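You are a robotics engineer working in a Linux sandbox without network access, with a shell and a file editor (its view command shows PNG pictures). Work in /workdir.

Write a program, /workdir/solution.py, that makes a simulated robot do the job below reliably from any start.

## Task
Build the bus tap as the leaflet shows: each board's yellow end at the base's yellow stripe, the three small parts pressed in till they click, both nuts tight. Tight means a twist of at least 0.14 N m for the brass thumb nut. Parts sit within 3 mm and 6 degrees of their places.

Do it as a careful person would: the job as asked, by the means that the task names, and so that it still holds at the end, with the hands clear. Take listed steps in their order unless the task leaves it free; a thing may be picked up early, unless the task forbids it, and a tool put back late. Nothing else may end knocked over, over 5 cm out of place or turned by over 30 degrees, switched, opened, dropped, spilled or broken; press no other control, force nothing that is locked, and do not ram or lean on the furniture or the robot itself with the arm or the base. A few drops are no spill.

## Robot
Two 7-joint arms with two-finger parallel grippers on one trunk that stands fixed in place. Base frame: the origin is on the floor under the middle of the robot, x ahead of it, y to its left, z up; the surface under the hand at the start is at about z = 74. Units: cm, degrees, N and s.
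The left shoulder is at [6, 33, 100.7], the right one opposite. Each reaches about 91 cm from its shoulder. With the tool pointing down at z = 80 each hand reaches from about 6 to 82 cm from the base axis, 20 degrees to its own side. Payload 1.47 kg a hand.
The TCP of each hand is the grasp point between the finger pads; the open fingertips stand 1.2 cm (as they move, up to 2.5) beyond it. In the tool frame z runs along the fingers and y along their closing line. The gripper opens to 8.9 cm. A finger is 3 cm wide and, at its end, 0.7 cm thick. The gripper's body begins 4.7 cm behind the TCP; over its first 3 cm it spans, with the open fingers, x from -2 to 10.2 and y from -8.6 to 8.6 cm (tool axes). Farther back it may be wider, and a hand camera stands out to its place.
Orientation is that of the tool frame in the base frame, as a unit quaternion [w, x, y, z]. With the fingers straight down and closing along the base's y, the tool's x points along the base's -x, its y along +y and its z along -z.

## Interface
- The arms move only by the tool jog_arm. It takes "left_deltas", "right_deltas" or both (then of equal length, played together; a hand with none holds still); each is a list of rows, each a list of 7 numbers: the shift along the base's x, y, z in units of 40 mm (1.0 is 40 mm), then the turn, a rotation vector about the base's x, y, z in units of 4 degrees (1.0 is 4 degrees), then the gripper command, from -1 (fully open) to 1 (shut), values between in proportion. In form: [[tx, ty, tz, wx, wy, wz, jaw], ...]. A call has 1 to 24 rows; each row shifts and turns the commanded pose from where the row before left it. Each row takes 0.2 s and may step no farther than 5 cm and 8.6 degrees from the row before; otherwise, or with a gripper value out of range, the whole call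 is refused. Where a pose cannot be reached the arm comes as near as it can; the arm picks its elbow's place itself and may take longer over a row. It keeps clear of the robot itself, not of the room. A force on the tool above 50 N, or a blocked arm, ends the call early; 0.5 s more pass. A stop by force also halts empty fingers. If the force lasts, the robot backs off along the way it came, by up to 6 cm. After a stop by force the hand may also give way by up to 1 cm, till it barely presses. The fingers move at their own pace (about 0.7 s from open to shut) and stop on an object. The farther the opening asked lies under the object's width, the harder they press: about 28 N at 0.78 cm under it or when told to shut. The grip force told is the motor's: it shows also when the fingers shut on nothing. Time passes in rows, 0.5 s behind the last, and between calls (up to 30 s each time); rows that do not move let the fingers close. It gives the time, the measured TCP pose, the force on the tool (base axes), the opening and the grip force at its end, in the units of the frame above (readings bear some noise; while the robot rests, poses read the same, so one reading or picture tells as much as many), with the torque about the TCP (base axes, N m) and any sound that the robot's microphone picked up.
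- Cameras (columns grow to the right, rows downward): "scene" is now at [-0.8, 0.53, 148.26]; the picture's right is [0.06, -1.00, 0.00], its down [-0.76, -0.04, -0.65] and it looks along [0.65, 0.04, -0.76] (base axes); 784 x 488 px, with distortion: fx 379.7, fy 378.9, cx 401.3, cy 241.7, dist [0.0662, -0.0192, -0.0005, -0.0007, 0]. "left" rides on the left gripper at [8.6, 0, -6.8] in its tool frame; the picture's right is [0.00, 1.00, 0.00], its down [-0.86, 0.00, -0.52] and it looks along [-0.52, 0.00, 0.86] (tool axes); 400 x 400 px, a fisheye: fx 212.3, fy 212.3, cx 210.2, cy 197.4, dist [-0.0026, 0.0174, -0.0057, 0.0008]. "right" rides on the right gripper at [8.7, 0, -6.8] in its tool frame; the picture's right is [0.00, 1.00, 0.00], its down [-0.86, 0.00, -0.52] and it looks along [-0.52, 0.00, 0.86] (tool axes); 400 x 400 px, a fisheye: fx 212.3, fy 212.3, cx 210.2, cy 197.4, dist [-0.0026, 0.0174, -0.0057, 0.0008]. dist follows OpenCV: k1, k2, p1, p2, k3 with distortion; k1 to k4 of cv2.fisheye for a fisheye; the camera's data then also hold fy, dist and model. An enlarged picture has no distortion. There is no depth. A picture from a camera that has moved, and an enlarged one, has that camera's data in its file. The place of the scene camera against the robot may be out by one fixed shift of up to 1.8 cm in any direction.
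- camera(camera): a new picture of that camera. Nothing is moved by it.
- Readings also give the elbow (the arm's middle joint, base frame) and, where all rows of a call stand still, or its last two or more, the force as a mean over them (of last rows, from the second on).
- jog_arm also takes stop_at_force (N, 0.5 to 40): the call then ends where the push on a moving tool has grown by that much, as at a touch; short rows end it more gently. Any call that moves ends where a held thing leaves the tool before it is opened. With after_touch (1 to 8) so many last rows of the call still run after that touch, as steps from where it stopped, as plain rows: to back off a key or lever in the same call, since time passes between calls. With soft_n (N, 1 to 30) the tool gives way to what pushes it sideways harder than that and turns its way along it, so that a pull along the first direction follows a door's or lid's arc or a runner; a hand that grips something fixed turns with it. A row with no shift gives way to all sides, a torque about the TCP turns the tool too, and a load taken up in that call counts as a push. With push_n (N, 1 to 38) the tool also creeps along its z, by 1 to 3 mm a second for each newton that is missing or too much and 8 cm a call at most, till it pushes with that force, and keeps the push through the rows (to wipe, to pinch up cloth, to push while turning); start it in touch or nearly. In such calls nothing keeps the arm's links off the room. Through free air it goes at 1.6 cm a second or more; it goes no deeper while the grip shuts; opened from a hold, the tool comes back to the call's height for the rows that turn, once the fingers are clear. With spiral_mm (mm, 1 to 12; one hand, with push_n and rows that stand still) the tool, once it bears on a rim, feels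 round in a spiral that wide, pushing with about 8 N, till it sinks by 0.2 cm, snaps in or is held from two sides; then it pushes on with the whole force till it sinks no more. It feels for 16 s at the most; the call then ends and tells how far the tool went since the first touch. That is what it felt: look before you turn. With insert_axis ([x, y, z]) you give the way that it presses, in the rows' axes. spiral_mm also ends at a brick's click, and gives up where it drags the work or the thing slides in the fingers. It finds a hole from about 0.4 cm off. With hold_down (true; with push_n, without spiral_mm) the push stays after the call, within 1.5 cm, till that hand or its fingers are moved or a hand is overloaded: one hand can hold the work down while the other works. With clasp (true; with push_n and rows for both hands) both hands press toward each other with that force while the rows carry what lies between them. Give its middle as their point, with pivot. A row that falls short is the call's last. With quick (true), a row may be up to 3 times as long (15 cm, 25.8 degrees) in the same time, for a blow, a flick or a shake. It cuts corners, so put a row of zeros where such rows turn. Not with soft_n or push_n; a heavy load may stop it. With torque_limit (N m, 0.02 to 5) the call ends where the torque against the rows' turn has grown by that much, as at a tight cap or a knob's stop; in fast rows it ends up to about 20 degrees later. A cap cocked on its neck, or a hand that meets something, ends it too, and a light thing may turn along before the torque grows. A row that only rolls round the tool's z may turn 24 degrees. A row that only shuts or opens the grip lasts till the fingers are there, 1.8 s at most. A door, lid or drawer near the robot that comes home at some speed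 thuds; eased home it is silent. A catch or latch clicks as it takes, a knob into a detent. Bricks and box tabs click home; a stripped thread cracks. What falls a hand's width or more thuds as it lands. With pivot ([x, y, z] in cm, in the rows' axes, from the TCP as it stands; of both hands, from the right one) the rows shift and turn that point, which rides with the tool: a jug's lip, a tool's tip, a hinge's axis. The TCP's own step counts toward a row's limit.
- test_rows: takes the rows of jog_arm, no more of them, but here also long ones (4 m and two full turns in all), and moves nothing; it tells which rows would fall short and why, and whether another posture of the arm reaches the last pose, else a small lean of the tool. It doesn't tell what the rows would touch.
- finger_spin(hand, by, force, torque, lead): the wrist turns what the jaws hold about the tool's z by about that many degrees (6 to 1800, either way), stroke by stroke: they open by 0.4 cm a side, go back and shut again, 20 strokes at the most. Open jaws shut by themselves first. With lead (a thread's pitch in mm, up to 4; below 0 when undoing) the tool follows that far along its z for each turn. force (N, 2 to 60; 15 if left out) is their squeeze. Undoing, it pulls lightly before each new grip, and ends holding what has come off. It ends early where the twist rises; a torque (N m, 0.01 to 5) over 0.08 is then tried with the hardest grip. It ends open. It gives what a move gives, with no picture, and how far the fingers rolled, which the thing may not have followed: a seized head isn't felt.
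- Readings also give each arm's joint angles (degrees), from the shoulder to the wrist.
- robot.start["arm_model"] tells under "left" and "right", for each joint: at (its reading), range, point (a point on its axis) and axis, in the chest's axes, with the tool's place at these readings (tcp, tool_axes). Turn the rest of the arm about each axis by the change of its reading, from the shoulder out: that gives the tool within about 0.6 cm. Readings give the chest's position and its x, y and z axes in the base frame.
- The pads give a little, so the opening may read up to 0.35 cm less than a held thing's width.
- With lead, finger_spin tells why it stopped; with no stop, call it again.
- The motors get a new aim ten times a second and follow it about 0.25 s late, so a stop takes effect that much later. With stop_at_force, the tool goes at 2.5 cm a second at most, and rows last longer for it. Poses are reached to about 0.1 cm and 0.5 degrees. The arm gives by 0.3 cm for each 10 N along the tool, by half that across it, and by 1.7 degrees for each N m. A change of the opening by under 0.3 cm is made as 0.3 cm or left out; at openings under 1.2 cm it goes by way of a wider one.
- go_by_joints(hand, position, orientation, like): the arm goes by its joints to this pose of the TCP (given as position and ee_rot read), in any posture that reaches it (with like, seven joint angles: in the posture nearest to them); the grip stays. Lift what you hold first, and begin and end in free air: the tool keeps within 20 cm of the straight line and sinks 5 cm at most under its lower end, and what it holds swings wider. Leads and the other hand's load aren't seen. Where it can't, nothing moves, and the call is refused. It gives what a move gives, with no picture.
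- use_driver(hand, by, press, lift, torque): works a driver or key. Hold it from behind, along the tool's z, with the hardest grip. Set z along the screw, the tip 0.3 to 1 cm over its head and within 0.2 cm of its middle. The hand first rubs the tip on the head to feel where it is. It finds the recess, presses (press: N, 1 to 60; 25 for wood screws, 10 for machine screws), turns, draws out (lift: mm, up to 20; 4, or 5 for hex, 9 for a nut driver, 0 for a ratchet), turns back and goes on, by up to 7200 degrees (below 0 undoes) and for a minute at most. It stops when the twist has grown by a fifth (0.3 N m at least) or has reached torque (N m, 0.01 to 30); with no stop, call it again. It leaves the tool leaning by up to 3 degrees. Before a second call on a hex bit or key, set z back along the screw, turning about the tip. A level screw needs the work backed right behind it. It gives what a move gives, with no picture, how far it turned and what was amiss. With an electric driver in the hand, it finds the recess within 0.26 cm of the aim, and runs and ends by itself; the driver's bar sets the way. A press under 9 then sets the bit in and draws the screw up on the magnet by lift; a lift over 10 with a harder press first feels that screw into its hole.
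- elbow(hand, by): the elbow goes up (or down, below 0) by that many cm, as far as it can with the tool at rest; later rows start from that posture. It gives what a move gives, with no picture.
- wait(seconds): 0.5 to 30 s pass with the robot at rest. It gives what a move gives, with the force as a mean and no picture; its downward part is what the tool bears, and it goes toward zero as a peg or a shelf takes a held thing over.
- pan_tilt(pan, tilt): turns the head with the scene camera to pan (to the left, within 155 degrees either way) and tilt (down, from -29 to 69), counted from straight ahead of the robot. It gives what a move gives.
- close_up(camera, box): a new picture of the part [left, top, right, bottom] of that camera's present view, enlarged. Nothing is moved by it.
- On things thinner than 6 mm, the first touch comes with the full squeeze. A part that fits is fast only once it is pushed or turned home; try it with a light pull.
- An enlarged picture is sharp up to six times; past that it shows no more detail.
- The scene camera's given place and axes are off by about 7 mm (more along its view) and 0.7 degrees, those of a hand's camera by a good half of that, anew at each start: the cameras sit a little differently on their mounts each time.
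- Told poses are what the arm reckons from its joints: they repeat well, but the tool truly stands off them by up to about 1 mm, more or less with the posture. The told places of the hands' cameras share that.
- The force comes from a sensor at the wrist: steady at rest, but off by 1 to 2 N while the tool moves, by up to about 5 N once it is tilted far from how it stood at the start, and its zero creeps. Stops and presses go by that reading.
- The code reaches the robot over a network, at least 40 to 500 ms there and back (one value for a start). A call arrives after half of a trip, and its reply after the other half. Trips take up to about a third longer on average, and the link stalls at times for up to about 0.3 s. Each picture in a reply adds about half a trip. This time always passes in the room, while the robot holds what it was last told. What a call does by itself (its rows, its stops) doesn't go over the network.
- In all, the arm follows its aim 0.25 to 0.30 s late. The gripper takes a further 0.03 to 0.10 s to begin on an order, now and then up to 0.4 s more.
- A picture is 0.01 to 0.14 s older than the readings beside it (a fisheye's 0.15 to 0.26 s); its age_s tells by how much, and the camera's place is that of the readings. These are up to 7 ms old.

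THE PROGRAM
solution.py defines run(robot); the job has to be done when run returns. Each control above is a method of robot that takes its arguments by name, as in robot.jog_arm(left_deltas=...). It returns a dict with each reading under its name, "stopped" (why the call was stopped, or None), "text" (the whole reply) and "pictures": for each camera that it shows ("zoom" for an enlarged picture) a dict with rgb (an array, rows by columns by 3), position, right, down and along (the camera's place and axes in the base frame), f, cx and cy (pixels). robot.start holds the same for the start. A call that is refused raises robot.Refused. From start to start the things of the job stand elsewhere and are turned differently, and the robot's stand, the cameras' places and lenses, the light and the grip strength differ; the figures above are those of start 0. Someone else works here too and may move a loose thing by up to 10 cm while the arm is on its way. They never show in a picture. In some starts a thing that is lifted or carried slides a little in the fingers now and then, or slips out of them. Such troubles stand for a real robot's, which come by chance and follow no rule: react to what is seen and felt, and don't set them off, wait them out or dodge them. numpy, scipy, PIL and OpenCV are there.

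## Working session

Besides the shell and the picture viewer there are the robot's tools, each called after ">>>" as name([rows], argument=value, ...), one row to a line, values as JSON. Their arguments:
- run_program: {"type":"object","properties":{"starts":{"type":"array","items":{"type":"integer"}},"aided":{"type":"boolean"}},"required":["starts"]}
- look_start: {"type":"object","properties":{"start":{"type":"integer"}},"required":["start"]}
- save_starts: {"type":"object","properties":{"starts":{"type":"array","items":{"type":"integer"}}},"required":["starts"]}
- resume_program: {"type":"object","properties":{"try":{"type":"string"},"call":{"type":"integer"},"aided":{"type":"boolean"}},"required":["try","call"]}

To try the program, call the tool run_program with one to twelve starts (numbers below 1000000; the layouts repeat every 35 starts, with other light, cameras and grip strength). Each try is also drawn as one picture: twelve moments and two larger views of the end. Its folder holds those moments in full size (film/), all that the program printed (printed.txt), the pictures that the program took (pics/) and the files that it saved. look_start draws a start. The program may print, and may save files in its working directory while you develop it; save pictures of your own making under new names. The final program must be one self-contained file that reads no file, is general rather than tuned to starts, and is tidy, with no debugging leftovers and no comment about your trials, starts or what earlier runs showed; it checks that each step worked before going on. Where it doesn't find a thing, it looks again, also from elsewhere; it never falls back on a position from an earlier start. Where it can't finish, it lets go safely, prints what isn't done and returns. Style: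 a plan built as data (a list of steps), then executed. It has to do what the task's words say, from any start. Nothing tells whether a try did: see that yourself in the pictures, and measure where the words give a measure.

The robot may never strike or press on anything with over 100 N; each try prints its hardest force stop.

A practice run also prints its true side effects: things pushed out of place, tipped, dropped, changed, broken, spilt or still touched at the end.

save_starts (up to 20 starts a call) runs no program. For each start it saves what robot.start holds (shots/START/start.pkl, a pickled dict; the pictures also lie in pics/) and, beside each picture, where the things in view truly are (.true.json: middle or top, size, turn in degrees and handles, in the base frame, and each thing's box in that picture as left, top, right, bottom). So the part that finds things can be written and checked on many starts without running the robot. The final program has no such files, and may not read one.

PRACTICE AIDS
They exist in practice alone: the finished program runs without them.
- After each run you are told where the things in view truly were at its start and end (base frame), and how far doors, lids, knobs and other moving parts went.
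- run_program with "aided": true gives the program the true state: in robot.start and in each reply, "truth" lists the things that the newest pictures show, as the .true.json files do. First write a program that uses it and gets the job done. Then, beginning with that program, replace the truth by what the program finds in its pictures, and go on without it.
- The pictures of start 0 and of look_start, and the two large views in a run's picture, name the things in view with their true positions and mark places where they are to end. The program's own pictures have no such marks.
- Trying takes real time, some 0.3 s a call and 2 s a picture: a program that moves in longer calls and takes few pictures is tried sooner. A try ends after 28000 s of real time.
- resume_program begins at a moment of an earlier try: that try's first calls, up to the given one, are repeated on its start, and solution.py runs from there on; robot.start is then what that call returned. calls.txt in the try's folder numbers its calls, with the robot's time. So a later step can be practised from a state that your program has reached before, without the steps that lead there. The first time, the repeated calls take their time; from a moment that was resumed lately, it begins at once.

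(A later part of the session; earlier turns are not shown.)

```bash
cd /workdir; cat src/d_vision.py
```

```text
# ---------------------------------------------------------------- vision

# hue, how far it may be off, least saturation
HUES = {"red": (1, 14, 0.45), "blue": (221, 12, 0.5), "purple": (272, 26, 0.33),
        "yellow": (44, 10, 0.47), "brass": (43, 12, 0.47), "brown": (29, 11, 0.47),
        "green": (134, 17, 0.3), "teal": (185, 13, 0.45)}
BINS = 8


def ramp(value, low, high):
    return np.clip((value - low) / (high - low), 0, 1)


def orthonormal(matrix):
    left, _, right = np.linalg.svd(matrix)
    return left @ right


def told_pose(picture):
    axes = np.column_stack([picture["right"], picture["down"], picture["along"]])
    return frame(orthonormal(axes), picture["position"])


def whitened(rgb, white):
    """The picture without the colour cast that this white shows."""
    return np.clip(rgb * (np.mean(white) / np.asarray(white)), 0, 255).astype(np.uint8)


class View:
    """An undistorted picture, with the pose of its camera and what stood in its way."""

    def __init__(self, rgb, focal, centre, told, correction, screen=None, level=None):
        self.rgb, self.focal, self.centre = rgb, focal, np.asarray(centre, float)
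        self.told, self.correction, self.screen = told, correction, screen
        self.size = np.array(rgb.shape[1::-1])
        self.smooth = cv2.GaussianBlur(rgb.astype(np.float32), (0, 0), 0.7)
        self.hsv = cv2.cvtColor(self.smooth / 255, cv2.COLOR_RGB2HSV)
        self.level = level or float(np.percentile(self.hsv[::4, ::4, 2], 70))
        self.tints = {}

    @property
    def pose(self):
        return self.told @ self.correction

    @property
    def eye(self):
        return self.pose[:3, 3]

    def project(self, points):
        local = apply(inverse(self.pose), points)
        return self.centre + self.focal * local[..., :2] / np.maximum(local[..., 2:], 0.1)

    def on_level(self, pixels, z):
        """Where the rays through these pixels meet the height z."""
        flat = (np.asarray(pixels, float) - self.centre) / self.focal
        rays = np.concatenate([flat, np.ones_like(flat[..., :1])], -1) @ self.pose[:3, :3].T
        return self.eye + rays * (z - self.eye[2]) / np.minimum(rays[..., 2:], -0.05)

    def scale(self, point):
        """Pixels per cm at that point."""
        return self.focal / max(apply(inverse(self.pose), point)[2], 1.0)

    def inside(self, pixels, margin=0):
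        return ((pixels >= margin) & (pixels <= self.size - 1 - margin)).all(-1)

    def patch(self, point, radius, scale):
        """The part round a point, resampled to that many pixels per cm."""
        factor, half = scale / self.scale(point), int(radius * scale)
        offset = half - factor * self.project(point)
        rgb = cv2.GaussianBlur(self.rgb, (0, 0), 0.4 / factor) if factor < 0.8 else self.rgb
        rgb = cv2.warpAffine(rgb, np.c_[factor * np.eye(2), offset], (2 * half + 1, 2 * half + 1),
                             borderMode=cv2.BORDER_REPLICATE)
        return View(rgb, self.focal * factor, self.centre * factor + offset, self.told,
                    self.correction, self.screen, self.level)

    def past(self, shape):
        """The same view, knowing that this shape is in the way as well."""
        view = copy.copy(self)
        view.screen = shape if self.screen is None else self.screen + shape
        return view

    def tint(self, colour):
        """For each pixel, from 0 to 1, how well it has that colour."""
        if colour not in self.tints:
            hue, saturation, value = np.moveaxis(self.hsv, -1, 0)
            value = value / self.level
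            if colour == "dark":
                match = ramp(value, 0.62, 0.42) * ramp(saturation * value, 0.3, 0.2)
            elif colour == "white":
                match = ramp(saturation, 0.27, 0.18) * ramp(value, 0.7, 0.95)
            elif colour == "grey":
                match = ramp(saturation, 0.27, 0.18) * ramp(value, 0.3, 0.45)
            else:
                middle, width, least = HUES[colour]
                match = (ramp(abs((hue - middle + 180) % 360 - 180), 1.3 * width, 0.7 * width)
                         * ramp(saturation, least - 0.05, least + 0.05) * ramp(value, 0.08, 0.16))
            self.tints[colour] = match.astype(np.float32)
        return self.tints[colour]

    def clutter(self):
        """Which pixels show something else than the plain colours of the table and its mats."""
        light = np.log(self.smooth + 8)
        cells = np.clip(np.rint((light[..., ::2] - light[..., 1:2]) / 0.05).astype(int) + 30, 0, 60)
        cells = cells[..., 0] * 61 + cells[..., 1]
        shares = np.bincount(cells.ravel(), minlength=61 * 61).reshape(61, 61) / cells.size
        common = ndimage.maximum_filter(ndimage.gaussian_filter(shares, 0.8), 3) > 0.004
        plain = common.ravel()[cells] & (self.hsv[..., 1] > 0.2) & (self.hsv[..., 2] > 0.3 * self.level)
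        return ndimage.binary_opening(~plain, np.ones((3, 3)))

    def silhouette(self, shape, pose, margin):
        """Which pixels a shape covers, grown (or shrunk) by the margin in cm."""
        mask = np.zeros(self.rgb.shape[:2], np.uint8)
        corners = apply(pose, shape.corners)
        outline = cv2.convexHull(np.rint(self.project(corners)).astype(np.int32))
        cv2.fillConvexPoly(mask, outline, 1)
        cv2.polylines(mask, [outline], True, int(margin >= 0), max(1, int(2 * abs(margin) * self.scale(corners[0]))))
        return mask > 0

    def sample(self, image, pixels):
        pixels = np.atleast_2d(pixels).astype(np.float32)
        grid = pixels if pixels.ndim == 3 else pixels[None]
        values = cv2.remap(image, grid[..., 0], grid[..., 1], cv2.INTER_LINEAR,
                           borderMode=cv2.BORDER_REPLICATE)
        return values if pixels.ndim == 3 else values[0]

    def sees(self, points, pixels, margin=3):
        seen = self.inside(pixels, margin)
        if self.screen is not None and seen.any():
            seen[seen] = ~self.screen.hides(points[seen], self.eye, 0.06)
        return seen

    def outline(self, shape, pose):
        """A shape's visible edge points (its own frame), their pixels and the normals there."""
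        points, tangents = shape.outline(apply(inverse(pose), self.eye))
        world = apply(pose, points)
        pixels = self.project(world)
        along = self.project(apply(pose, points + 0.01 * tangents)) - pixels
        seen = self.sees(world, pixels) & (np.linalg.norm(along, axis=1) > 0.002 * self.scale(pose[:3, 3]))
        return points[seen], pixels[seen], unit(along[seen, ::-1] * [1, -1])

    def spots(self, shape, pose):
        """The pixels, colours and weights of a shape's visible spots; each colour weighs alike."""
        eye, points = apply(inverse(pose), self.eye), shape.spots[:, :3]
        facing = (unit(eye - points) * shape.spots[:, 3:]).sum(1)
        world = apply(pose, points)
        pixels = self.project(world)
        seen = (facing > 0.25) & ~shape.hides(points, eye, -0.04) & self.sees(world, pixels, 0)
        colours, weights = shape.colours[seen], facing[seen] ** 2
        for colour in set(colours):
            weights[colours == colour] /= max(weights[colours == colour].sum(), 2.0)
        return pixels[seen], colours, weights / max(weights.sum(), 1e-6)


class Match:
    """A shape's edge points, each paired with the nearest clear edge in a view."""

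    def __init__(self, view, shape, pose, reach):
        self.view = view
        self.points, pixels, self.normals = view.outline(shape, pose)
        self.offsets = self.weights = np.zeros(len(pixels))
        if len(pixels):
            self.offsets, strength = self.nearest_edges(pixels, reach)
            self.weights = np.minimum(strength / 20, 1)
        self.found = pixels + self.offsets[:, None] * self.normals

    def nearest_edges(self, pixels, reach):
        steps = np.arange(-int(reach) - 2, int(reach) + 2.1)
        lines = pixels[:, None] + steps[:, None] * self.normals[:, None]
        aside = 1.2 * (self.normals[:, ::-1] * [1, -1])[:, None]
        profile = sum(self.view.sample(self.view.smooth, lines + k * aside) for k in (-1, 0, 1)) / 3
        slope = np.linalg.norm(profile[:, 2:] - profile[:, :-2], axis=2) / 2
        before, here, after = slope[:, :-2], slope[:, 1:-1], slope[:, 2:]
        peaks = (here >= before) & (here > after) & (here > 3)
        merit = peaks * np.sqrt(here) * np.exp(-2 * (steps[2:-2] / reach) ** 2)
        best = np.arange(len(pixels)), merit.argmax(1)
        a, b, c = before[best], here[best], after[best]
        offsets = steps[2:-2][best[1]] + 0.5 * (a - c) / np.minimum(a - 2 * b + c, -1e-6)
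        return np.where(peaks[best], offsets, reach), b * peaks[best]

    def misses(self, pose):
        """The pixel errors at a pose, and their slopes for nudges of the part and the camera."""
        view = self.view
        relative = inverse(view.pose) @ pose
        local = apply(relative, self.points)
        flat = local[:, :2] / local[:, 2:]
        errors = ((self.found - view.centre - view.focal * flat) * self.normals).sum(1)
        pull = view.focal / local[:, 2:] * np.c_[self.normals, -(self.normals * flat).sum(1)]
        own = pull @ relative[:3, :3]
        return errors, np.c_[np.cross(self.points, own), own], -np.c_[np.cross(local, pull), pull]


def leeway(pose, place=(9, 9, 9), angle=(60, 60, 60), axes=np.eye(3)):
    """A belief in a pose, within so many cm along and degrees about the given axes."""
    change = np.kron(np.eye(2), axes.T @ pose[:3, :3])
    return pose, change.T @ np.diag(np.r_[np.radians(angle), place] ** -2.0) @ change


def fit(shape, pose, views, belief=None, reach=0.3):
    """Refine a pose, which is right to within the reach (cm), by the edges in the views."""
    expected, firmness = belief or leeway(pose, (1, 1, 1), (20, 20, 20))
    scales = [view.scale(pose[:3, 3]) for view in views]
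    for share in (1, 0.7, 0.45, 0.3, 0.15, 0):
        reaches = [max(2.5, share * reach * scale) for scale in scales]
        matches = [Match(view, shape, pose, pixels) for view, pixels in zip(views, reaches)]
        for softness in (0.6, 0.4, 0.25):
            normal, push = firmness.copy(), -firmness @ as_step(inverse(expected) @ pose)
            for match, pixels in zip(matches, reaches):
                errors, slopes, _ = match.misses(pose)
                weights = 0.5 * match.weights / (1 + (errors / (softness * pixels)) ** 2)
                normal += slopes.T @ (slopes * weights[:, None])
                push += slopes.T @ (errors * weights)
            pose = pose @ nudge(np.linalg.solve(normal, push))
    return pose


def support(shape, pose, views, slack=1.2):
    """How well, from 0 to 1, the views bear out a shape's edges and its colours at a pose."""
    edges, colours = [], []
    for view in views:
        match = Match(view, shape, pose, 3 * slack)
        pixels, names, weights = view.spots(shape, pose)
        if len(match.points) < 12 or not len(pixels):
            return 0.0, 0.0
        edges.append(np.mean(ramp(match.weights, 0.1, 0.3) / (1 + (match.offsets / slack) ** 4)))
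        colours.append(sum(view.sample(view.tint(name), pixels[names == name]) @ weights[names == name]
                           for name in set(names)))
    return float(np.mean(edges)), float(np.mean(colours))


def edge_maps(view):
    """For each direction, how clear an edge that way lies at or beside each pixel."""
    dx, dy = (cv2.Sobel(view.smooth, cv2.CV_32F, *order) / 8 for order in ((1, 0), (0, 1)))
    xx, xy, yy = (dx * dx).sum(2), (dx * dy).sum(2), (dy * dy).sum(2)
    clear, angle = ramp(np.sqrt(xx + yy), 3, 18), 0.5 * np.arctan2(2 * xy, xx - yy)
    maps = [(clear * np.cos(angle - np.pi * k / BINS) ** 6).astype(np.float32) for k in range(BINS)]
    return [0.5 * (image + cv2.dilate(image, np.ones((3, 3), np.uint8))) for image in maps]


def slide(view, shape, poses, spread):
    """Slide each pose level, by up to the spread, to where it matches best; returns scores and poses."""
    places, size = np.array(poses)[:, :3, 3], np.linalg.norm(shape.corners, axis=1).max()
    scale, centre = np.clip(24 / size, 5.5, 16), places.mean(0)
    patch = view.patch(centre, 1.25 * (size + np.linalg.norm(places - centre, axis=1).max()) + spread + 1, scale)
    reach, names = int(np.ceil(spread * scale)), sorted(set(shape.colours))
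    maps = np.pad(np.stack(edge_maps(patch) + [patch.tint(name) for name in names]),
                  ((0, 0), (reach, reach), (reach, reach)))
    windows = np.lib.stride_tricks.sliding_window_view(maps, (2 * reach + 1,) * 2, (1, 2))
    results = []
    for pose in poses:
        _, pixels, normals = patch.outline(shape, pose)
        dots, colours, weights = patch.spots(shape, pose)
        if len(pixels) < 12 or not len(dots):
            results.append((0.0, pose))
            continue
        stride = 1 + len(pixels) // 120
        pixels, normals = pixels[::stride], normals[::stride]
        bins = np.rint(np.arctan2(normals[:, 1], normals[:, 0]) * BINS / np.pi).astype(int) % BINS
        layers = np.r_[bins, BINS + np.searchsorted(names, colours)]
        columns, rows = np.rint(np.clip(np.vstack([pixels, dots]), 0, patch.size - 1)).astype(int).T
        weights = np.r_[np.full(len(bins), 0.6 / len(bins)), 0.4 * weights].astype(np.float32)
        score = np.tensordot(weights, windows[layers, rows, columns], 1)
        offset = np.array(np.unravel_index(score.argmax(), score.shape)[::-1]) - reach
        moved = pose.copy()
        moved[:3, 3] = patch.on_level(patch.project(pose[:3, 3]) + offset, pose[2, 3])
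        results.append((float(score.max()), moved))
    return results


def search(shape, poses, views, spread):
    """Slide the poses in every view and put them where the views agree; the best come first."""
    results = []
    for pose, slid in zip(poses, zip(*(slide(view, shape, poses, spread) for view in views))):
        scores, places = [score for score, _ in slid], [moved[:3, 3] for _, moved in slid]
        rays = [unit(place - view.eye) for place, view in zip(places, views)]
        across = [np.eye(3) - np.outer(ray, ray) for ray in rays] + [0.01 * np.outer(Z, Z)]
        place = np.linalg.solve(sum(across), sum(a @ p for a, p in zip(across, [*places, pose[:3, 3]])))
        miss = sum(np.linalg.norm(a @ (p - place)) for a, p in zip(across, places))
        results.append((np.mean(scores) - 0.1 * miss, frame(pose[:3, :3], place)))
    return sorted(results, key=lambda result: -result[0])


def lettering(kind, pose, views):
    """How much better a module's top reads the right way round than the wrong way."""
    rows = np.array([[letter == "#" for letter in row] for row in LETTERING[kind.colour].split()], float)
    rows = np.pad(rows, ((2, 2), (0, 0)))
    down, across = (np.indices(rows.shape) - (np.array(rows.shape)[:, None, None] - 1) / 2) * 0.08
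    points = apply(pose, np.dstack([across, -down, np.ones_like(down)]))
    lead = 0.0
    for view in views:
        if unit(view.eye - pose[:3, 3]) @ pose[:3, 2] > 0.3:
            seen = view.sample(view.smooth, view.project(points)).min(2)
            ways = [np.corrcoef(seen.ravel() + 1e-6 * across.ravel(), way.ravel())[0, 1]
                    for way in (rows, rows[::-1, ::-1])]
            lead += ways[0] - ways[1]
    return lead


def merit(kind, pose, views):
    """How convincing, up to about 1, it is that the kind lies at the pose."""
    scores = []
    for view in views:
        seen = fit(kind.shape, pose, [view], leeway(pose, (0.05,) * 3, (0.2,) * 3), 0.12) if len(views) > 1 else pose
        edges, colours = support(kind.shape, seen, [view])
        reading = lettering(kind, seen, [view]) if kind.colour in LETTERING else 0
        scores.append(0.7 * edges + 0.3 * colours + 0.2 * reading)
    return float(np.mean(scores))


def refit(kind, pose, views, table, reach=0.2):
    """Refine the pose of a loose part; if it lies about level on the table, it is taken to."""
    pose, up = kind.tidied(fit(kind.shape, pose, views, leeway(pose, (1, 1, 0.5), (10, 10, 20)), reach))
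    upward = apply(frame(pose[:3, :3]), up)
    if angle_between(upward, Z) < 1 + 12 / kind.size and kind.holds:
        level = turned_in_place(swing(upward, Z), pose)
        if abs(level[2, 3] - table - kind.height(up)) < 0.4:
            level[2, 3] = table + kind.height(up)
        pose = fit(kind.shape, pose, views, leeway(level, (1, 1, 0.1), (0.5, 0.5, 20)), 0.1)
    return pose


def recognise(kind, views, place, table, spread):
    """The merit and the pose of the kind's best match near a place, however it rests or leans."""
    resting = [shift(*place[:2]) @ pose for pose in kind.resting(table, 10)]
    guesses = []
    for _, pose in search(kind.shape, resting, views, spread):
        if len(guesses) < 4 and all(gap(pose, other)[1] > 25 for other in guesses):
            guesses.append(pose)
    tilts = [turn([*axis, 0], tilt) for tilt in (10, 20, 30) for axis in ring(0, 0, 1, 8)]
    for pose in guesses[:3]:
        leaning = [turned_in_place(tilt, pose) for tilt in tilts]
        guesses.append(search(kind.shape, leaning, views, 0.6 + 0.1 * kind.size)[0][1])
    poses = [refit(kind, pose, views, table, 0.2 + 0.03 * kind.size) for pose in guesses]
    return max(((merit(kind, pose, views), pose) for pose in poses), key=lambda result: result[0])


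def camera_correction(views, poses):
    """From where one thing seems to lie in each view: the camera's mounting error, and the true pose."""
    def errors(values):
        correction, pose = nudge(values[:6]), poses[0] @ nudge(values[6:])
        steps = [as_step(inverse(pose) @ view.told @ correction @ inverse(view.pose) @ seen)
                 for view, seen in zip(views, poses)]
        return np.r_[(np.array(steps) / np.repeat([0.004, 0.05], 3)).ravel(), values[:6] / np.repeat([0.012, 0.4], 3)]

    values = optimize.least_squares(errors, np.zeros(12), loss="soft_l1", x_scale="jac").x
    return nudge(values[:6]), poses[0] @ nudge(values[6:])
```

```bash
cd /workdir; cat src/f_table.py src/g_grips.py
```

```text
# ---------------------------------------------------------------- what stands on the table

CELL, CORNER, CELLS = 0.25, np.array([15.0, -70.0]), (380, 580)
GRID = CORNER + CELL * np.moveaxis(np.indices(CELLS), 0, -1)
WORK_AREA = oblong(30, 98, -48, 54)
LOW_CLUTTER, BATTERY_HEIGHT, LEAFLET_HEIGHT = 2.6, 8.0, 27.0


def disc(radius):
    return cv2.getStructuringElement(cv2.MORPH_ELLIPSE, (2 * int(radius) + 1,) * 2)


def under(heights, points):
    """A height map's values under the points."""
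    cells = np.clip(np.rint((points[..., :2] - CORNER) / CELL).astype(int), 0, np.array(CELLS) - 1)
    return heights[cells[..., 0], cells[..., 1]]


def from_above(view, mask, z, outside=0):
    """A picture's mask as it falls on the grid at the height z."""
    plane = inverse(view.pose)[:3] @ [[0, CELL, CORNER[0]], [CELL, 0, CORNER[1]], [0, 0, z], [0, 0, 1]]
    lens = np.array([[view.focal, 0, view.centre[0]], [0, view.focal, view.centre[1]], [0, 0, 1]])
    flat = cv2.warpPerspective(mask.astype(np.uint8), lens @ plane, CELLS[::-1], borderValue=outside,
                               flags=cv2.INTER_NEAREST | cv2.WARP_INVERSE_MAP)
    return flat > 0


def hull(view, mask, table):
    """For each cell, how high a thing could stand there that stays within the mask."""
    standing, heights = from_above(view, mask, table + 0.3), np.zeros(CELLS, np.float32)
    for level in np.arange(0.3, BATTERY_HEIGHT, 0.4):
        standing &= from_above(view, mask, table + level, outside=1)
        heights[standing] = level + 0.3
    return heights


class Head:
    """The head camera, whose errors are learnt from places that the hand cameras measured."""

    def __init__(self, robot):
        self.robot, self.correction, self.white, self.landmarks = robot, np.eye(4), None, []
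        robot.pan_tilt(pan=0, tilt=52)
        self.picture = robot.camera(camera="scene")["pictures"]["scene"]
        self.told = told_pose(self.picture)

    def look(self, outline, z):
        """An enlarged picture of a stretch of the table."""
        local = apply(inverse(self.told @ self.correction), np.c_[outline, np.full(len(outline), z)])
        pixels = [self.picture["cx"], self.picture["cy"]] + self.picture["f"] * local[:, :2] / local[:, 2:]
        pixels = np.clip(pixels, 0, self.picture["rgb"].shape[1::-1])
        box = [int(edge) for edge in (*pixels.min(0), *pixels.max(0))]
        picture = self.robot.close_up(camera="scene", box=box)["pictures"]["zoom"]
        lens = picture["f"], (picture["cx"], picture["cy"]), told_pose(picture), self.correction
        if self.white is None:
            sheets = leaflets(View(picture["rgb"], *lens), z)
            self.white = np.percentile(picture["rgb"][sheets], 75, axis=0) if sheets.any() else np.ones(3)
        return View(whitened(picture["rgb"], self.white), *lens)

    def learn(self, view, seemed, measured):
        """Take in that what seemed to lie at one place in the view lies at another."""
        self.landmarks.append((unit(apply(inverse(view.pose), seemed)), measured))
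        rays, places = map(np.array, zip(*self.landmarks))

        def errors(step):
            misses = unit(apply(inverse(self.told @ nudge(step)), places)) - rays
            misses[-1] *= 2
            return np.r_[misses.ravel() / 0.003, step / np.repeat([0.012, 1.2], 3)]

        self.correction = nudge(optimize.least_squares(errors, np.zeros(6), loss="soft_l1", x_scale="jac").x)


def leaflets(view, table):
    """Which pixels show the big white sheets that stand at the back."""
    saturation, value, scale = view.hsv[..., 1], view.hsv[..., 2], view.scale([65, 0, table])
    pale = saturation < 0.2
    white = pale & (value > 0.78 * np.percentile(value[pale], 90))
    white = cv2.morphologyEx(white.astype(np.uint8), cv2.MORPH_CLOSE, disc(2))
    white = ndimage.binary_fill_holes(np.pad(white, ((1, 0), (1, 1)), constant_values=1))[1:, 1:-1]
    wide = np.ones((int(4 * scale), int(7 * scale)), np.uint8)
    sheets, _ = ndimage.label(cv2.morphologyEx(white.astype(np.uint8), cv2.MORPH_OPEN, wide))
    return np.isin(sheets, sheets[0][sheets[0] > 0])


def candidates(kind, view, table, barred):
    """Poses at which the kind may lie, outside the barred pixels; the likeliest come first."""
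    tint, clutter = view.tint(kind.colour).copy(), view.clutter()
    scale = view.scale(view.on_level(view.size / 2, table))
    if kind.colour == "white":
        tint -= cv2.morphologyEx(tint, cv2.MORPH_OPEN, disc(1.6 * scale))
    tint = cv2.GaussianBlur(tint * ~barred, (0, 0), 0.5 * scale)
    peaks = np.argwhere((tint == cv2.dilate(tint, disc(1.5 * scale))) & (tint > 0.08))
    places = view.on_level(peaks[np.argsort(-tint[tuple(peaks.T)]), ::-1], table + 1.2)
    places = places[((places[:, :2] > WORK_AREA[0] - 4) & (places[:, :2] < WORK_AREA[2] + 4)).all(1)]
    anchor = kind.shape.spots[kind.shape.colours == kind.colour, :3].mean(0)
    resting, found = kind.resting(table, 15 if kind.size > 4 else 30), []
    for place in places[:45]:
        poses = [shift(*(place - apply(pose, anchor))[:2]) @ pose for pose in resting]
        score, pose = search(kind.shape, poses, [view], 1.0 + 0.15 * kind.size)[0]
        own, near, far = (view.silhouette(kind.shape, pose, margin) for margin in (0, 0.5, 1.2))
        alone = (clutter & own).sum() / max(own.sum(), 1) - (clutter & far & ~near).sum() / max((far & ~near).sum(), 1)
        found.append((score + alone / max(kind.size, 3), pose))
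    kept = []
    for _, pose in sorted(found, key=lambda result: -result[0]):
        if all(gap(pose, other)[0] > 0.4 * kind.size for other in kept):
            kept.append(pose)
    return kept


class Space:
    """What is in the hands' way, as height maps made from a picture of the whole work area."""

    def __init__(self, view, table, work=None, wanted=None):
        """The work is the assembly's shape; wanted are the pixels of the part that is to be taken."""
        self.table, self.cruise = table, table + 10.5
        clutter, sheets, scale = view.clutter(), leaflets(view, table), view.scale([65, 0, table])
        behind = np.cumsum(np.cumsum(from_above(view, sheets, table), 0) > 0, 0) * CELL
        leaning = np.minimum(2.0 * behind + (behind > 0), LEAFLET_HEIGHT).astype(np.float32)
        leaning = np.maximum(leaning, cv2.dilate(leaning * (leaning > 6), np.ones((1, 9), np.uint8)))
        teal = cv2.morphologyEx((view.tint("teal") > 0.5).astype(np.uint8), cv2.MORPH_OPEN, disc(0.4 * scale))
        batteries = hull(view, clutter & (cv2.dilate(teal, disc(2.2 * scale)) > 0), table) > 3
        self.fixed = table + np.maximum(leaning, np.float32(BATTERY_HEIGHT) * batteries)
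        self.solid = self.fixed.copy()
        if work is not None:
            clutter &= ~view.silhouette(work, np.eye(4), 0)
            near = np.linalg.norm(GRID - work.corners.mean(0)[:2], axis=2) < 10
            self.solid[near] = np.maximum(self.solid[near], work.tops(GRID[near]))
        self.loose = hull(view, clutter & ~sheets & (True if wanted is None else ~wanted), table)
        self.maps = {at_work: (cv2.dilate(heights, disc(1)), cv2.dilate(heights, disc(3)) + 0.5)
                     for at_work, heights in ((True, self.fixed), (False, self.solid))}
        taken = (self.loose > 0) | (self.solid > table)
        self.room = cv2.distanceTransform((~taken).astype(np.uint8), cv2.DIST_L2, 5) * CELL

    def blocks(self, pose, width, at_work=False):
        """Whether the gripper would hit the table, a leaflet, a battery or (unless at work) the assembly."""
        points, bulky = gripper_points(round(width, 1))
        points, (close, wide) = apply(pose, points), self.maps[at_work]
        return (points[:, 2] < np.where(bulky, under(wide, points), under(close, points) - 0.1)).any()

    def effort(self, hand, pose, width, at_work=False):
        """How awkward and how risky a pose is for a hand; infinite where it won't do."""
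        if self.blocks(pose, width, at_work):
            return np.inf
        angles = hand.posture_at(pose)
        if angles is None:
            return np.inf
        skin = hand.arm.skin(angles)
        lifted, miss = hand.arm.follow(angles, [shift(z=np.clip(self.cruise + 4 - pose[2, 3], 0, 9)) @ pose])
        if miss > 0.15 or (skin[:, 2] < under(self.maps[False][1], skin)).any():
            return np.inf
        points = apply(pose, gripper_points(round(width, 1))[0])
        height, loose = points[:, 2] - self.table, under(self.loose, points)
        risk = 0.06 * (height < np.minimum(loose, LOW_CLUTTER)).sum() + 0.01 * (height < loose).sum()
        return max(hand.arm.strain(angles), hand.arm.strain(lifted)) + risk

    def lifted(self, hand, pose):
        """The pose, raised till gripper and load pass over the assembly and the batteries."""
        points = gripper_points(hand.width)[0]
        if hand.load:
            points = np.vstack([points, apply(hand.load.pose, hand.load.kind.shape.corners)])
        return shift(z=max(0, self.cruise - apply(pose, points)[:, 2].min())) @ pose

    def travel(self, hand, goal):
        """Rise, cross over, and come down to the goal, as far as the height of free air."""
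        ends = [self.lifted(hand, pose) for pose in (hand.pose, goal)]
        tilt = max(angle_between(pose[:3, 2], -Z) for pose in ends)
        if tilt > 27 or any(self.blocks(pose, hand.width) for pose in hand.ways(ends)[::2]):
            upright = [turned_in_place(swing(pose[:3, 2], -Z), pose) for pose in ends]
            ends[1:1] = [self.lifted(hand, shift(min(0, 58 - pose[0, 3])) @ pose) for pose in upright]
        hand.go(*ends)

    def viewpoint(self, hands, point, distance, slant, unlike=None):
        """The best hand and pose to look at a point from this distance, at about that slant."""
        options = []
        for hand, yaw, pitch in itertools.product(hands, range(0, 360, 30), (-30, -10, 12, 35)):
            pose = hand.facing(point, distance, turn(Z, yaw) @ DOWN @ turn(Y, pitch))
            sight = apply(pose, hand.lens[:3, 3]) - point
            cost = (abs(angle_between(sight, Z) - slant) / 15 + gap(hand.pose, pose)[1] / 400
                    + abs(point[1] - 33 * hand.sign) / 40 + (0 if hand.away else 0.2))
            if unlike is not None:
                cost += 3 * ramp(angle_between(sight, unlike.eye - point), 40, 15)
            options.append((cost, hand, self.lifted(hand, pose)))
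        return cheapest(options, lambda hand, pose: self.effort(hand, pose, hand.width))


def cheapest(options, more):
    """Of options (cost, ...), the best once more(...) is added to its cost; None if none will do."""
    best = None
    for cost, *option in sorted(options, key=lambda option: option[0]):
        if best and cost >= best[0]:
            break
        cost += more(*option)
        if cost < (best[0] if best else np.inf):
            best = (cost, *option)
    return best


# ---------------------------------------------------------------- grips

TIP_CLEARANCE = 0.15


@dataclass
class Grip:
    """The tool's pose in a part's frame, the part's width there, and how wide the fingers open for it."""
    pose: np.ndarray
    width: float
    opening: float
    cost: float


def grips(kind, holds, ups, tilts):
    """Grips, tilted about their closing axes, that keep the pads off the table with each of the axes up."""
    found = []
    for (axis, low, high), tilt, side in itertools.product(holds, tilts, (1, -1)):
        along = apply(turn(axis, tilt), -ups[0])
        across = np.cross(side * axis, along)
        if any(abs(axis @ up) > 0.5 or along @ up > -0.4 for up in ups):
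            continue
        centre, extent = (np.array(high) + low) / 2, np.array(high) - low
        tips = []
        for offset in np.linspace(-0.9, 0.9, 7):
            tip = centre + offset * across
            room = [0.4 + (tip @ up + kind.height(up) - kind.ledge - TIP_CLEARANCE - 0.4 - 1.1 * abs(across @ up))
                    / -(along @ up) for up in ups]
            depth = min(abs(along) @ extent / 2 - 0.2, *room)
            tips.append((min(depth, 0.5) - 0.25 * abs(offset), depth, tip))
        quality, depth, tip = max(tips, key=lambda option: option[0])
        width = extent @ axis
        for (back, play) in itertools.product((0, 0.3, 0.6), (1.2, 0.7)):
            if depth - back > -0.15:
                place = tip + (depth - back - fingertip(width)) * along
                found.append(Grip(frame(np.column_stack([across, side * axis, along]), place), width, width + play,
                                  0.5 - quality + 2 * back + (1.2 - play) + (abs(tilt) / 40 if len(ups) == 1 else 0)))
    return found


def ways_round(kind, pose, up):
    """The poses that are the same as this one and keep that axis up."""
    return [pose @ twin for twin in kind.twins if np.allclose(apply(twin, up), up)]


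@dataclass
class Transfer:
    """A hand takes a part, lying at start, with a grip and brings it to the end."""
    cost: float
    hand: Hand
    grip: Grip
    start: np.ndarray
    end: np.ndarray
    final: bool = False


class Planner:
    """Chooses how a part gets to its place: at once, or by way of a free spot, where it may be turned over."""

    def __init__(self, space, hands, kind, failed):
        self.space, self.hands, self.kind, self.failed = space, hands, kind, failed
        self.fitting = grips(kind, kind.holds[:1], [Z], [0])

    def effort(self, hand, grip, pose, at_work=False):
        tool = pose @ grip.pose
        tried = sum(gap(tool, other)[0] < 1.5 and angle_between(abs(tool[:3, 1]), abs(other[:3, 1])) < 20
                    for other in self.failed)
        if self.space.blocks(tool @ shift(z=-5), grip.opening, at_work):
            return np.inf
        return self.space.effort(hand, tool, grip.opening, at_work) + 4 * tried + abs(tool[1, 3] - 33 * hand.sign) / 60

    def transfer(self, choices, starts, ends, final=False):
        """The best transfer with one of these grips from one of the starts to one of the ends (cost, pose)."""
        best_ends = {}

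        def rest(hand, grip, start):
            cost = self.effort(hand, grip, start)
            key = hand.side, id(grip)
            if cost < np.inf and key not in best_ends:
                best_ends[key] = cheapest(ends, lambda end: self.effort(hand, grip, end, final))
            return cost + best_ends[key][0] if best_ends.get(key) else np.inf

        options = [(grip.cost, hand, grip, start) for grip in choices for hand in self.hands for start in starts]
        best = cheapest(options, rest)
        return best and Transfer(*best, best_ends[best[1].side, id(best[2])][1], final)

    def spots(self, count):
        """The roomiest places on the near side of the table, and how much their room falls short."""
        places = np.array(list(itertools.product(range(36, 54, 3), range(-39, 40, 3))), float)
        costs = 2 * ramp(under(self.space.room, places), 13, 3) + abs(abs(places[:, 1]) - 20) / 60
        chosen = []
        for index in np.argsort(costs):
            if len(chosen) < count and all(np.linalg.norm(places[index] - other) > 10 for _, other in chosen):
                chosen.append((costs[index], places[index]))
        return chosen

    def staged(self, up, spots, next_grips):
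        """The poses, with that axis up at the spots, from which one of the next grips can take the part."""
        ends = []
        for cost, place in spots:
            for yaw in range(0, 360, 45):
                pose = shift(*place, self.space.table + self.kind.height(up)) @ turn(Z, yaw) @ swing(up, Z)
                best = cheapest([(grip.cost, hand, grip) for grip in next_grips[::6] for hand in self.hands],
                                lambda hand, grip: self.effort(hand, grip, pose))
                if best:
                    ends.append((cost + best[0], pose))
        return ends

    def turning(self, up):
        """For a part with that axis up: the next axis to have up, and the grips that bring it there."""
        if up[2] > 0.5:
            return Z, self.fitting
        next_up = Z if up[2] > -0.5 else Y
        return next_up, grips(self.kind, self.kind.holds, [up, next_up], (-60, -55, -35, -30, 30, 35, 55, 60))

    def plan(self, pose, goals):
        """The next transfer of a part that lies at the pose and has to end at one of the goals."""
        pose, up = self.kind.tidied(pose)
        starts, (next_up, choices) = ways_round(self.kind, pose, up), self.turning(up)
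        onward = None
        if up[2] > 0.5:
            onward = self.transfer(choices, starts, [(0, goal) for goal in goals], final=True)
        elif under(self.space.room, pose[:3, 3]) > 5 and pose[0, 3] < 56:
            spots = [(0, pose[:2, 3]), *self.spots(2)]
            onward = self.transfer(choices, starts, self.staged(next_up, spots, self.turning(next_up)[1]))
        if onward and onward.cost < 5:
            return onward
        carrying = grips(self.kind, self.kind.holds, [up], (0, -15, 15, -30, 30, -45, 45))
        aside = self.transfer(carrying, starts, self.staged(up, self.spots(3), choices))
        if not aside and not onward:
            raise Trouble(f"no hand can take the {self.kind.name} where it lies")
        return onward if not aside or (onward and onward.cost < aside.cost + 1) else aside
```

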